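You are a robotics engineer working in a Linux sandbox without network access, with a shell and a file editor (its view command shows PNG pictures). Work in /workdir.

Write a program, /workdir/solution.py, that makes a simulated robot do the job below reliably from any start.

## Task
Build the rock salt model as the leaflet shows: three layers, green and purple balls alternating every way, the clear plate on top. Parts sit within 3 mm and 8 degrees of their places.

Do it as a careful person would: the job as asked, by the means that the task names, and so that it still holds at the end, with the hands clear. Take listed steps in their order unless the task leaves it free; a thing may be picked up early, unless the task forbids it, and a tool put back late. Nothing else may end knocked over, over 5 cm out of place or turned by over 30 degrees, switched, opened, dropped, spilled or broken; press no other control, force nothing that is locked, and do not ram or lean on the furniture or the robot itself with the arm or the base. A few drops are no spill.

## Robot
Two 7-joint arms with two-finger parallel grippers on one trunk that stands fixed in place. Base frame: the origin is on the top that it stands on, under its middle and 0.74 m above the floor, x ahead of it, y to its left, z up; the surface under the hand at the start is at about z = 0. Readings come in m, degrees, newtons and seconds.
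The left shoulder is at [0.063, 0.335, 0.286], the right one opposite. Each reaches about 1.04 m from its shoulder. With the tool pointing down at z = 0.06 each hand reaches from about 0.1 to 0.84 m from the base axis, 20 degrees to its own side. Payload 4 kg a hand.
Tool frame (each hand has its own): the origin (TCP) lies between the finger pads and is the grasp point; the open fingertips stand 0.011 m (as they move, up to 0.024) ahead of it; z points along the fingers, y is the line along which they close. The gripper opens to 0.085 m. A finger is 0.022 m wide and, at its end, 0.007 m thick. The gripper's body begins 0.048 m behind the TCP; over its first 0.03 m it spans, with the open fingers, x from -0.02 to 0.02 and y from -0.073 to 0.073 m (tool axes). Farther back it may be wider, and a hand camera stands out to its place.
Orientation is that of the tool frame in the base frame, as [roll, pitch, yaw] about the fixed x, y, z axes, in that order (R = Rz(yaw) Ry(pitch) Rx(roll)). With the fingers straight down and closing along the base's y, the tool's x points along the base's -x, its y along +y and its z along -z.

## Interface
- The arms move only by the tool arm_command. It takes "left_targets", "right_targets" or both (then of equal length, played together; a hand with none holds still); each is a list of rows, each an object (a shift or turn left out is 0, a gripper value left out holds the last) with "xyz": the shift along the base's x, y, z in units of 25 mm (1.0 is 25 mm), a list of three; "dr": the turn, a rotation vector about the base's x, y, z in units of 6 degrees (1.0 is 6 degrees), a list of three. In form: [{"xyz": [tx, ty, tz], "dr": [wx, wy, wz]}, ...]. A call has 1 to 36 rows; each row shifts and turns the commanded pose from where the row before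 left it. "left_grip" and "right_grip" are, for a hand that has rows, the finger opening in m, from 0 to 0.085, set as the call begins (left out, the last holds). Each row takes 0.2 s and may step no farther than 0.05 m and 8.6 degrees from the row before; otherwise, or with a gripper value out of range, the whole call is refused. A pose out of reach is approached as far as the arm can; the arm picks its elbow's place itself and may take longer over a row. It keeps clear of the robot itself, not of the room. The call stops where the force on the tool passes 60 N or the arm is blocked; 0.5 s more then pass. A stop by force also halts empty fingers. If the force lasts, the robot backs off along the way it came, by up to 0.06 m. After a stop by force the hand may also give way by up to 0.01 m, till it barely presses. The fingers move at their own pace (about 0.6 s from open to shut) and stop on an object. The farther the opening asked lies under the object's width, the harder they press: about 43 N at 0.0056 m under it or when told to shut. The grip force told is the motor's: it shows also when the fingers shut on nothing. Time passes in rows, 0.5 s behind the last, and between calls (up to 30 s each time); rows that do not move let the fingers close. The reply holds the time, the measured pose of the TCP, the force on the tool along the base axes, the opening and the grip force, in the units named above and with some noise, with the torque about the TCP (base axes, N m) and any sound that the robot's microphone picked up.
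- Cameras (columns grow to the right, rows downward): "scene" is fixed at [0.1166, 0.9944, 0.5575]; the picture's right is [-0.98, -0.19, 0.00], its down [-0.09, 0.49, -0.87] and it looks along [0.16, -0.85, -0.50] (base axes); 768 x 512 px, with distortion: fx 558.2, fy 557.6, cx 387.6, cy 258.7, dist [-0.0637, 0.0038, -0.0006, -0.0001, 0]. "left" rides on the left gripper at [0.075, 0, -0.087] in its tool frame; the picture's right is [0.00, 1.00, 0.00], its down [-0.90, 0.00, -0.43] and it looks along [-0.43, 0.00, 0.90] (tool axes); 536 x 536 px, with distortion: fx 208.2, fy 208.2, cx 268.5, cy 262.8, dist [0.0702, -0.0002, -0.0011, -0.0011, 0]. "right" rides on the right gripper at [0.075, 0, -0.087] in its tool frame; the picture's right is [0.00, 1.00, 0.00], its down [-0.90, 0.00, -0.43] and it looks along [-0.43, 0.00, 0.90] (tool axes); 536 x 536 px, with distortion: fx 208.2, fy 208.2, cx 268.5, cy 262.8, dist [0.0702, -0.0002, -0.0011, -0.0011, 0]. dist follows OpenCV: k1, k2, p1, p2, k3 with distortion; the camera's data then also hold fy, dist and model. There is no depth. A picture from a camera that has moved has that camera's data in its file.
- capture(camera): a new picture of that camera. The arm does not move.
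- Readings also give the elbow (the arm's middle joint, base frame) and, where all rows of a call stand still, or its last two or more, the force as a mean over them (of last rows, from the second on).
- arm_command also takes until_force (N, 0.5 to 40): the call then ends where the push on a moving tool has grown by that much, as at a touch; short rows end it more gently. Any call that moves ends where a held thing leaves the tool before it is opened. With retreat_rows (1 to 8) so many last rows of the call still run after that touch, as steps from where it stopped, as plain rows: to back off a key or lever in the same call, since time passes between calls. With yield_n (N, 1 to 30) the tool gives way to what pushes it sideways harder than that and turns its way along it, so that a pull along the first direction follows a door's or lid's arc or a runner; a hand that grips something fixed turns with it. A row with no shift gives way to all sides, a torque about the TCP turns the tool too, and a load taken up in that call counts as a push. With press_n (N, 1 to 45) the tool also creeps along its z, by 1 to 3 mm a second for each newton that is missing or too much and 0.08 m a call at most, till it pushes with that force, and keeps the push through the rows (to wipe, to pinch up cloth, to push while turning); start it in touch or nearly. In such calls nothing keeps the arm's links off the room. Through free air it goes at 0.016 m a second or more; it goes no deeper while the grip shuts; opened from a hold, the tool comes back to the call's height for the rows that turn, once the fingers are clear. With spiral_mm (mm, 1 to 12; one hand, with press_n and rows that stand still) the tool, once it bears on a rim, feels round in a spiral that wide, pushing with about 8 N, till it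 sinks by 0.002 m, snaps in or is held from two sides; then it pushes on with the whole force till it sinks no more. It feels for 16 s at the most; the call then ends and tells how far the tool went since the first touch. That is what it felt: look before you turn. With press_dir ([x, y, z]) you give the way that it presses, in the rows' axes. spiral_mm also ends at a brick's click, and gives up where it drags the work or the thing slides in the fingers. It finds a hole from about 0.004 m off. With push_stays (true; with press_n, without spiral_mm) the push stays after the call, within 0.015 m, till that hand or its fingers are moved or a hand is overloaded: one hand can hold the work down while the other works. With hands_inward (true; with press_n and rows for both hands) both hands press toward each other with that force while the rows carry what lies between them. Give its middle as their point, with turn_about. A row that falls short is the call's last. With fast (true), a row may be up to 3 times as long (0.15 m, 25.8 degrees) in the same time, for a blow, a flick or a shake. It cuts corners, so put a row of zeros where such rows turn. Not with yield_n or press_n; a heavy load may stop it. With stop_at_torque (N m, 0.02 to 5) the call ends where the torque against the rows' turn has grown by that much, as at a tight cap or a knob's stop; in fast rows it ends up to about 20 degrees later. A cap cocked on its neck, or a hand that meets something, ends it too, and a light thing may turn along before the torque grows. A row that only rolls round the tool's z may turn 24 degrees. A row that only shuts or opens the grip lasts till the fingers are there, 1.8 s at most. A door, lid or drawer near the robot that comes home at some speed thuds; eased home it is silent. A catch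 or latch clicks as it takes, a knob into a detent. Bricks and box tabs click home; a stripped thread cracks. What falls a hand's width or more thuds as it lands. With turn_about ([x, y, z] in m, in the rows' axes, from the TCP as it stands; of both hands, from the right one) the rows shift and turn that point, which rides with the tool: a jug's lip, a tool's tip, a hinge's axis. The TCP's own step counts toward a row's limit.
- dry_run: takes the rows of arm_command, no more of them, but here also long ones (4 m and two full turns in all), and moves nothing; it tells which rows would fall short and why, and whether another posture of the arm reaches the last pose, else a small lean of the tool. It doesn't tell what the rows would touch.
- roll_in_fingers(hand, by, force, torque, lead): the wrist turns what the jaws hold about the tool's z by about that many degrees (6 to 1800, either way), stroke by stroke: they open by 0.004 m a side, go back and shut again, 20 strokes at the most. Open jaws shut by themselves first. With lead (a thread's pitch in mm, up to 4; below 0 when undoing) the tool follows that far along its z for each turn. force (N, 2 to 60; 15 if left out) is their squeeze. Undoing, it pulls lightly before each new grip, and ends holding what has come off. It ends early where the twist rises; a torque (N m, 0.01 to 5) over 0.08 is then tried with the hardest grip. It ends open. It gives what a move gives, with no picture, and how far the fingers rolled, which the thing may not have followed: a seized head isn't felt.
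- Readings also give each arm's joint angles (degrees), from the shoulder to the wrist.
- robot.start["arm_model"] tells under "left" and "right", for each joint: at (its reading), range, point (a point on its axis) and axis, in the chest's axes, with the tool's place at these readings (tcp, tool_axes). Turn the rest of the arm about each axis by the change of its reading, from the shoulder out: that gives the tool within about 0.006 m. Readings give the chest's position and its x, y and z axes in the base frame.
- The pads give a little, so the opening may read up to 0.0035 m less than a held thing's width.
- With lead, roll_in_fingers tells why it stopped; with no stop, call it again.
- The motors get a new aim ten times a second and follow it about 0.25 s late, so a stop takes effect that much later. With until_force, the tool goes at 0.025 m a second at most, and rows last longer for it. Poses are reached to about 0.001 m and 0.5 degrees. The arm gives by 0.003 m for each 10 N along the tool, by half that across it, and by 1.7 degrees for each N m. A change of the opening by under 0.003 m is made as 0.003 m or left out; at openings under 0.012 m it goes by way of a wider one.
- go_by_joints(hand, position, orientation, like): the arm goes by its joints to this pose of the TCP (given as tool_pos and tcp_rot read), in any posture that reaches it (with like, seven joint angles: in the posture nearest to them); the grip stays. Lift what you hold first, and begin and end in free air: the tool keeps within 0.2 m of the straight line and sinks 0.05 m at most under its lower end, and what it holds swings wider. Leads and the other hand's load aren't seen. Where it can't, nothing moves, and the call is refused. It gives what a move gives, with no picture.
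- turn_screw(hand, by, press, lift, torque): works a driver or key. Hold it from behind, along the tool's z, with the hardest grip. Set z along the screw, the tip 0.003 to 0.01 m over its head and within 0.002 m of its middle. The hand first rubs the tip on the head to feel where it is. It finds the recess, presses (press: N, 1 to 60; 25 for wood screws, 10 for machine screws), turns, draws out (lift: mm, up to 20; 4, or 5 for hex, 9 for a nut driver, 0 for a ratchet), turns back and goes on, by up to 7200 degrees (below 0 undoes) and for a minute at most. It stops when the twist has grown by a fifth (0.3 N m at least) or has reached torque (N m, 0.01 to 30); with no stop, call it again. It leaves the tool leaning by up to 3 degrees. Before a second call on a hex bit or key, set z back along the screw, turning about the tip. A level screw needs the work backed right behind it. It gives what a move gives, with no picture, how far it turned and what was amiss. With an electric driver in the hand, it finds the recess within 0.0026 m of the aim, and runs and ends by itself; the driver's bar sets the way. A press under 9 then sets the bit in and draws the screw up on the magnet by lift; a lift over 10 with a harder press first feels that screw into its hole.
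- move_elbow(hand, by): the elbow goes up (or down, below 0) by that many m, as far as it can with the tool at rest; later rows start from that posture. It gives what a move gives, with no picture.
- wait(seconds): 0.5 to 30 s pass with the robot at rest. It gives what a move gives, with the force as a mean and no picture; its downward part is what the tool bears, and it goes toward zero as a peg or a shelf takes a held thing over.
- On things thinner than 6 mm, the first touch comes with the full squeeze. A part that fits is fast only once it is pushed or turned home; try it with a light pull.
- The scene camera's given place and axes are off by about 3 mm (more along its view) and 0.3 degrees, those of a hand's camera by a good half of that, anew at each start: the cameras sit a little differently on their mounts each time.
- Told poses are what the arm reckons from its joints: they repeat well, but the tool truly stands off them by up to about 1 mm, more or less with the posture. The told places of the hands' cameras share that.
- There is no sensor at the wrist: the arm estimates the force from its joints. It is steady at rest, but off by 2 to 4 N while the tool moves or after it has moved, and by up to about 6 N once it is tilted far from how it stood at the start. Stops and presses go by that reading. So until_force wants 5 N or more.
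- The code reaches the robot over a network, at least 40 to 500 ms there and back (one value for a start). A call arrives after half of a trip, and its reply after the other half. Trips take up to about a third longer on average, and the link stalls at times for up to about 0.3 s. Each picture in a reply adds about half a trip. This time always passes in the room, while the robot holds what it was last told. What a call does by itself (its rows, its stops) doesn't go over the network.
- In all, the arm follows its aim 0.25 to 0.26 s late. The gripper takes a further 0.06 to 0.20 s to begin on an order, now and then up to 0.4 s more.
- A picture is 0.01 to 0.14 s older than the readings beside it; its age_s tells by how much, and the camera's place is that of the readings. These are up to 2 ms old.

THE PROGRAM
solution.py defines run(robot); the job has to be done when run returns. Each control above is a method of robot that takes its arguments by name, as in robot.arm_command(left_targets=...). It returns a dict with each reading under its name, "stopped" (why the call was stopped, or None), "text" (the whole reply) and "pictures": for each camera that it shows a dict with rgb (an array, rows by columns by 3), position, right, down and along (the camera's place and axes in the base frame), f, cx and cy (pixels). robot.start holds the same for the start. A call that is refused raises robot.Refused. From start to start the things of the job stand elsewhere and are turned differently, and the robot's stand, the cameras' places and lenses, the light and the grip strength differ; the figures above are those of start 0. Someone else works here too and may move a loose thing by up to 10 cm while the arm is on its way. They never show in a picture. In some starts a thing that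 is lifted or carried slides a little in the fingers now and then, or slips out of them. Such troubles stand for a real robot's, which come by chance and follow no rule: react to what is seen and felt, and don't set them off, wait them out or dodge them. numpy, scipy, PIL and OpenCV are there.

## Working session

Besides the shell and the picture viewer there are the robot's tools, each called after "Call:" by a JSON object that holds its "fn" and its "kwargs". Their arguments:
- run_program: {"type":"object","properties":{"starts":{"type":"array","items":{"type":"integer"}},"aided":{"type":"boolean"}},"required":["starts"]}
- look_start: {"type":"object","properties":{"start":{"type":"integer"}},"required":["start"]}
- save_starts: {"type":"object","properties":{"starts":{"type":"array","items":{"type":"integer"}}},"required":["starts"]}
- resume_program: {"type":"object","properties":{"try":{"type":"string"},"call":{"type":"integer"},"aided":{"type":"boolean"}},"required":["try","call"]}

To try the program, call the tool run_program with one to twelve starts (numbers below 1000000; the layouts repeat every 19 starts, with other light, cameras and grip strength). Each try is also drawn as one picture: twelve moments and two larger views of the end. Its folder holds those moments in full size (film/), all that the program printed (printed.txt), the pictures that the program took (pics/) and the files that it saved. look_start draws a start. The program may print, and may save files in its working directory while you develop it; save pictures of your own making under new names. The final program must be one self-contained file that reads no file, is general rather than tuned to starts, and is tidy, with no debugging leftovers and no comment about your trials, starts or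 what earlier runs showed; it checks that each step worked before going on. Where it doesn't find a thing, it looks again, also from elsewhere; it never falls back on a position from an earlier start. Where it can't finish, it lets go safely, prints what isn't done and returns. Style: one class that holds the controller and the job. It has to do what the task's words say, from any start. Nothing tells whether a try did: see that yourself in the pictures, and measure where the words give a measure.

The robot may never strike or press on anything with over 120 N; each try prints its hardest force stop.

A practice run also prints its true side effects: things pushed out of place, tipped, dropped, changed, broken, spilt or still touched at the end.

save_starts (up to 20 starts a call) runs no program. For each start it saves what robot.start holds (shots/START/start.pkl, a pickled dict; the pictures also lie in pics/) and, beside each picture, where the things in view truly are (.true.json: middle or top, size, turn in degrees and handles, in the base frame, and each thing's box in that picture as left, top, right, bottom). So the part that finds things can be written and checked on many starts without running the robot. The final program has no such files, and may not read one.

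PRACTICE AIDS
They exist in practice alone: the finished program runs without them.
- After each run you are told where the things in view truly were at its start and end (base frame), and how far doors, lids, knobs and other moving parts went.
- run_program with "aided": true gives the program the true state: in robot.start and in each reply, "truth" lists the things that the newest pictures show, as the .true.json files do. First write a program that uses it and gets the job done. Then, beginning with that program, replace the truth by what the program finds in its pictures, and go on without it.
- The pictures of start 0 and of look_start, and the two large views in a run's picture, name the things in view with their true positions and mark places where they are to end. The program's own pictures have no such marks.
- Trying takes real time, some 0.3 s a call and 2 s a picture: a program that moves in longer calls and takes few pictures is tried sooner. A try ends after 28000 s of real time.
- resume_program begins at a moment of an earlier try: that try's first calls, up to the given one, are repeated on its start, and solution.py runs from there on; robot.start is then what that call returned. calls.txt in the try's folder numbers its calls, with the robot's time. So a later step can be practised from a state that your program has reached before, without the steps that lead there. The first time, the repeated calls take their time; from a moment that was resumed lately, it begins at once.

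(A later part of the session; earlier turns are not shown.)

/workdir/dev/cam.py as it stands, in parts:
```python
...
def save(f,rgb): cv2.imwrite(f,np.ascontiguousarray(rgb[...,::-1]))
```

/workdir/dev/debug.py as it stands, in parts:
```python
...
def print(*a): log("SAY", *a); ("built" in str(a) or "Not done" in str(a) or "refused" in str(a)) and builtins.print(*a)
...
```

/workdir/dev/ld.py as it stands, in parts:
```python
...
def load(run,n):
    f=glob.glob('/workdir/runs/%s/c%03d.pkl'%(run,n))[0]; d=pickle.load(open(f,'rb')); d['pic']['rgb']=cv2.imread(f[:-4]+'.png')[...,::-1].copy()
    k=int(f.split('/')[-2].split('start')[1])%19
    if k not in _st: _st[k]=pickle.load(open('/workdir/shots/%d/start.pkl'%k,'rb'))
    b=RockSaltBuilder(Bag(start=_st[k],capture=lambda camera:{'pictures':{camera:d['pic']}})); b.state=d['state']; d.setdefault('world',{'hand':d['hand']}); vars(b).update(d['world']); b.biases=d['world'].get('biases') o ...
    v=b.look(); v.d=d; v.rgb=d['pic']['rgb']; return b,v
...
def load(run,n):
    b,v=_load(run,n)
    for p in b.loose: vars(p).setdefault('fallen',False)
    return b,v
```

View /tmp/end227.png

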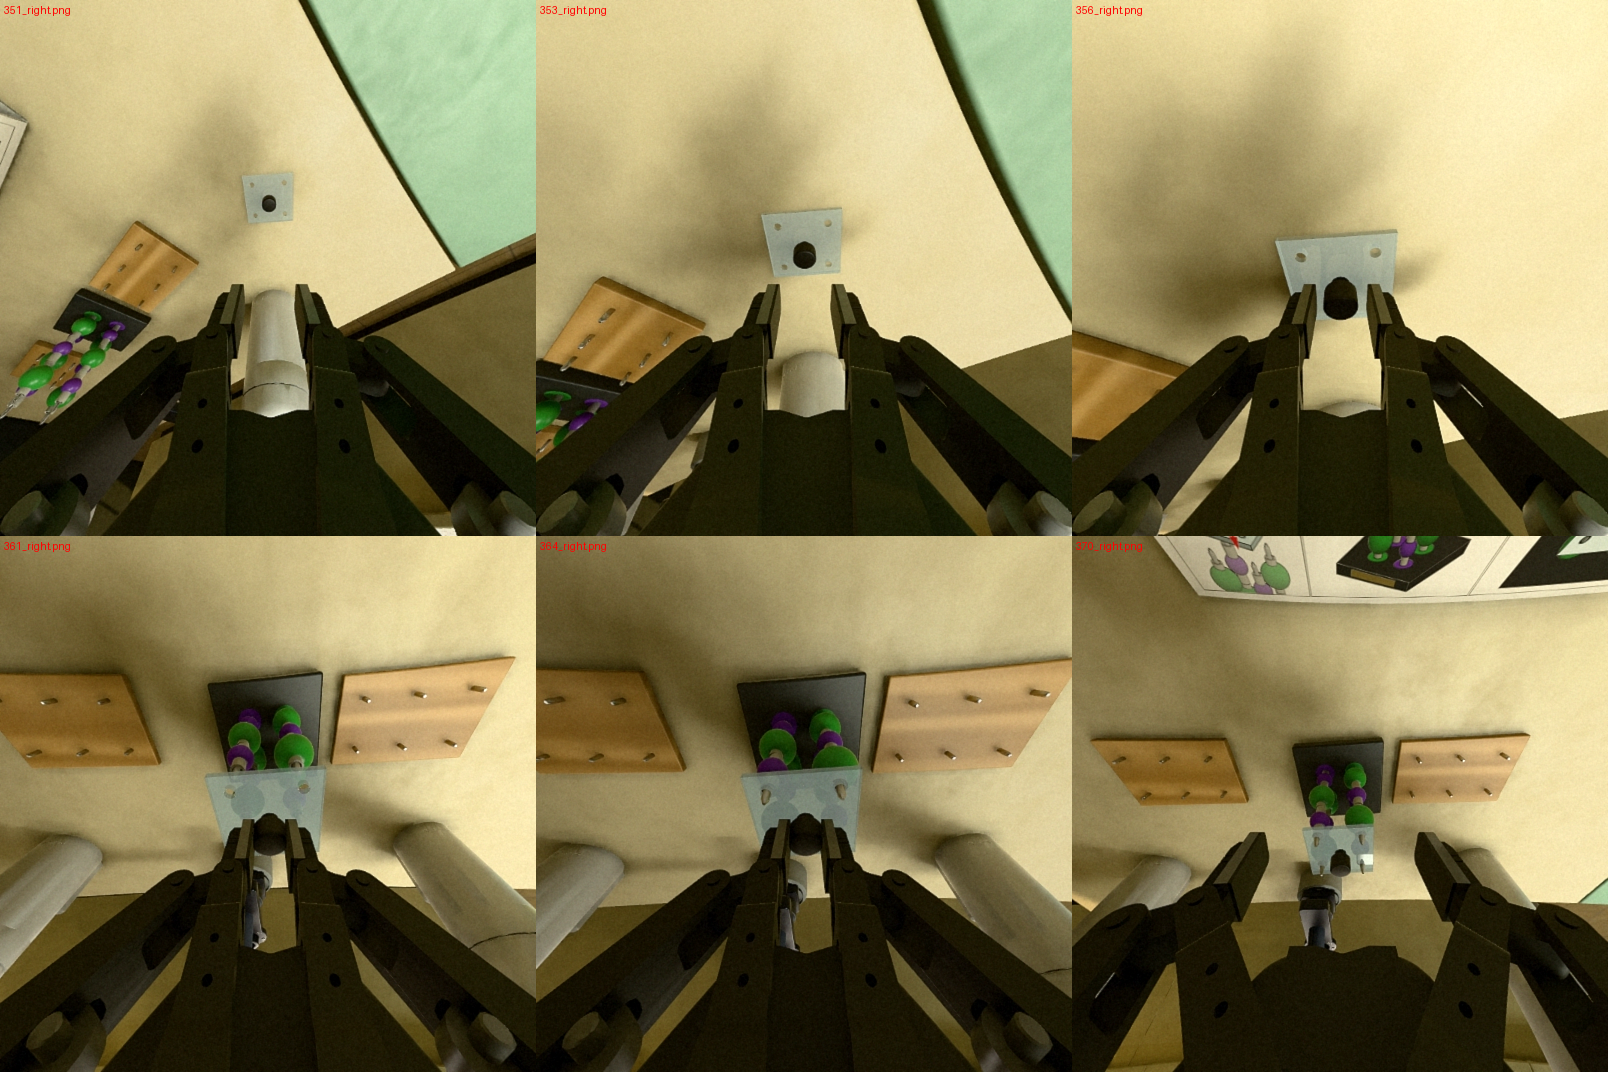

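```bash
cd /workdir && python3 - <<'EOF'
import glob,json
from PIL import Image, ImageDraw
fs=['030_left','036_right','039_right','042_right','045_right','047_right','051_right','059_right','061_right']
W=Image.new('RGB',(480*3,480*3))
for i,n in enumerate(fs):
    f=f'/workdir/runs/035_start224/pics/{n}.png'
    try:
        j=json.load(open(f[:-4]+'.json'));print(n,[round(x,3) for x in j['position']])
    except Exception as e: print(n,e)
    im=Image.open(f).convert('RGB').resize((480,480));ImageDraw.Draw(im).text((4,4),n,fill=(255,0,0));W.paste(im,(480*(i%3),480*(i//3)))
W.save('/tmp/mid224.png')
EOF
```

```text
030_left [0.34, 0.199, 0.317]
036_right [0.254, 0.125, 0.32]
039_right [0.369, 0.19, 0.317]
042_right [0.368, 0.061, 0.317]
045_right [0.255, 0.062, 0.317]
047_right [0.256, 0.063, 0.186]
051_right [0.254, 0.064, 0.121]
059_right [0.248, 0.194, 0.299]
061_right [0.239, 0.122, 0.302]
```

View /tmp/mid224.png

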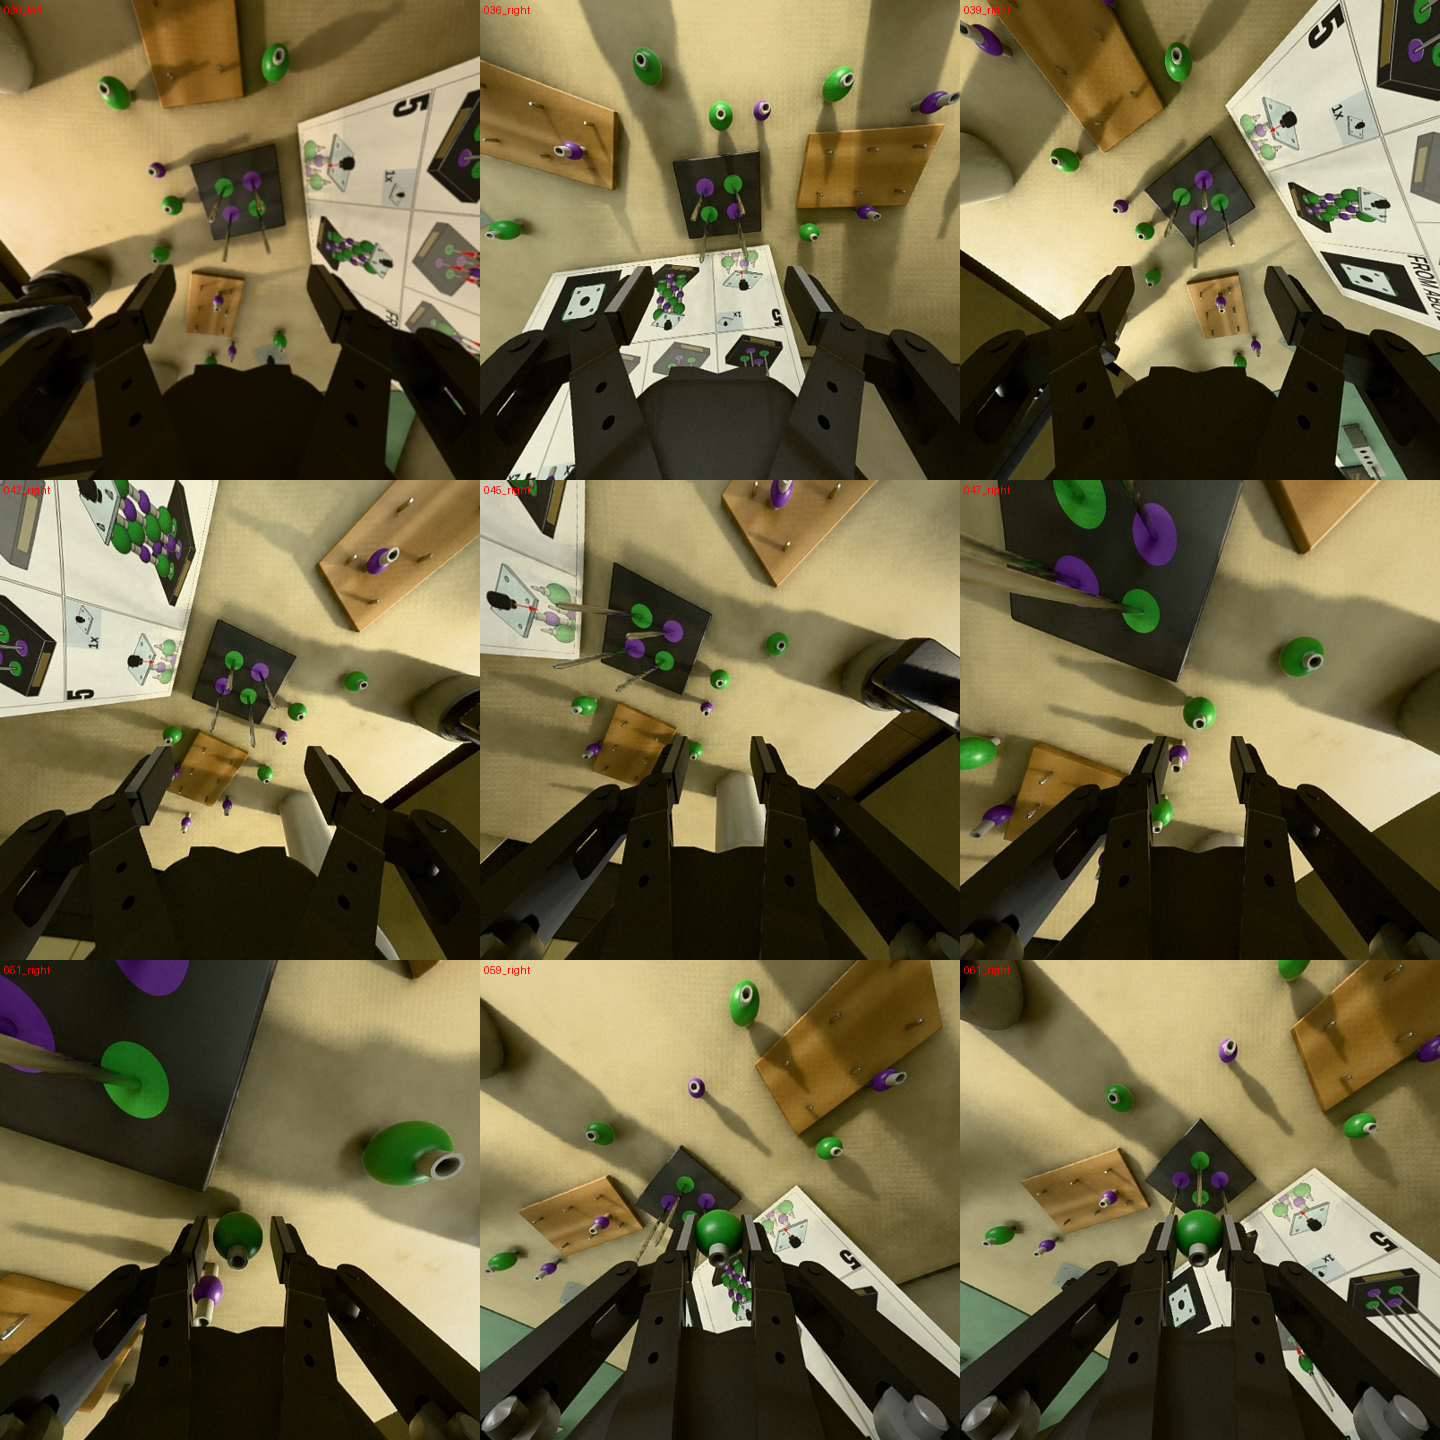

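```bash
cd /workdir && python3 - <<'EOF'
import glob,json
from PIL import Image, ImageDraw
fs=sorted(glob.glob('/workdir/runs/035_start222/pics/*.png'))
sel=fs[-36:-12]
W=Image.new('RGB',(260*6,260*4))
for i,f in enumerate(sel):
    im=Image.open(f).convert('RGB').resize((260,260));ImageDraw.Draw(im).text((4,4),f.split('/')[-1],fill=(255,0,0));W.paste(im,(260*(i%6),260*(i//6)))
W.save('/tmp/mid222.png')
EOF
cmp solution.py /tmp/solution_034.py && echo unchanged
```

```text
unchanged
```

View /tmp/mid222.png

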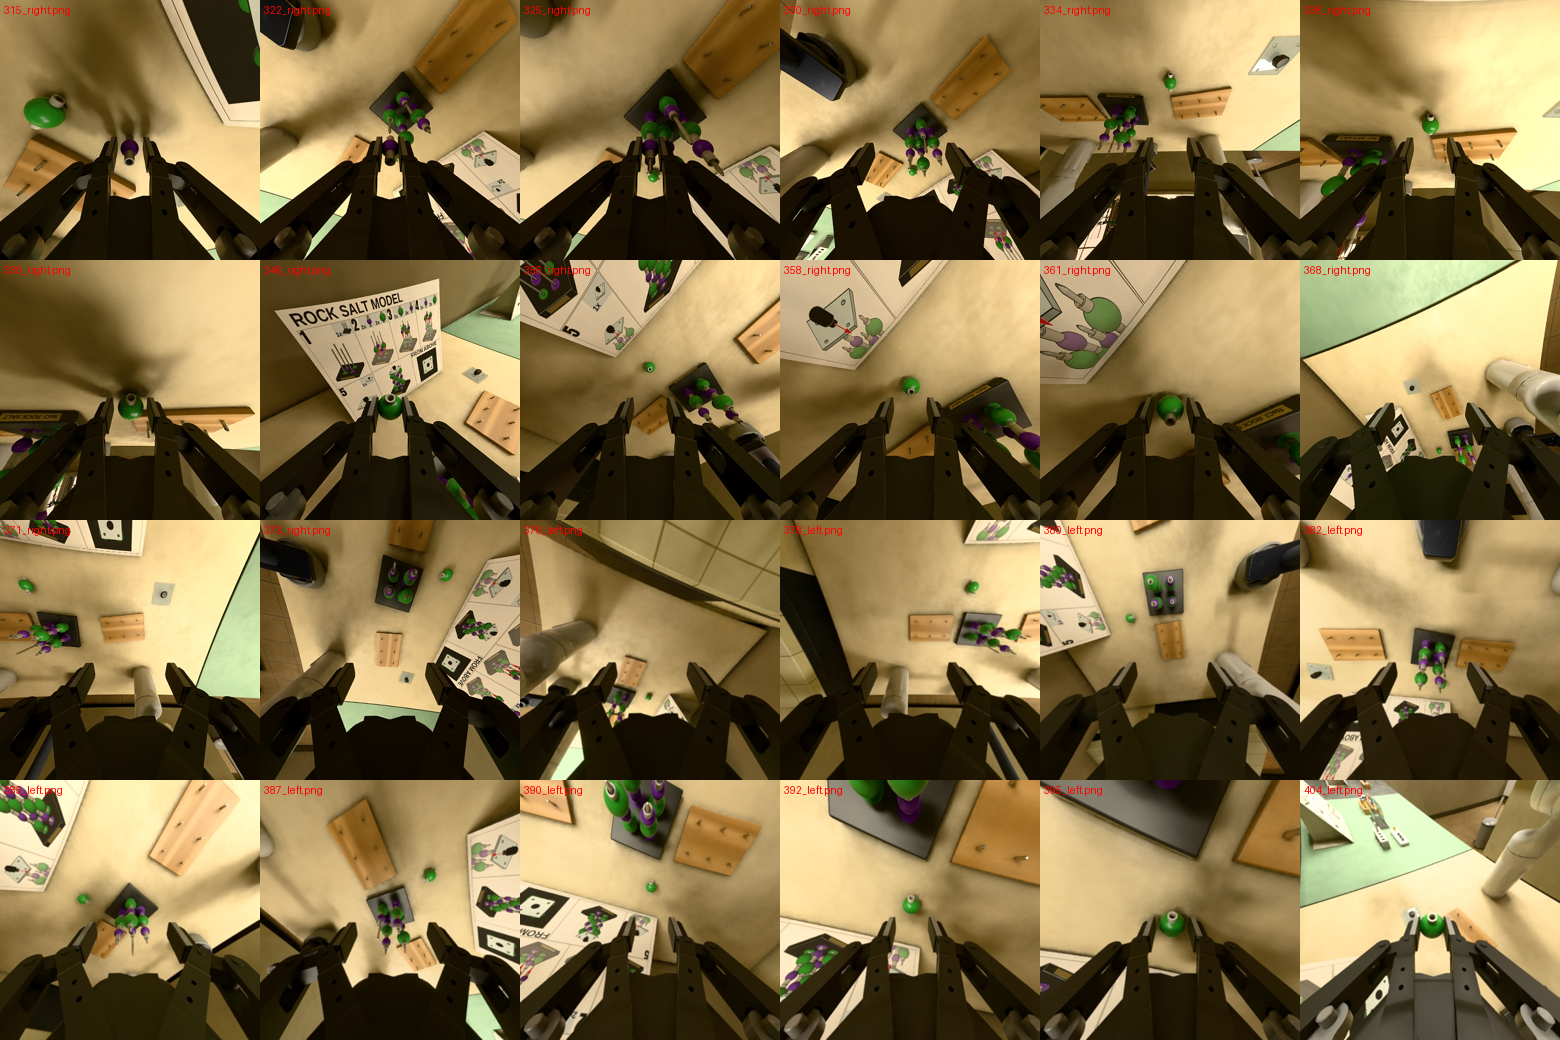

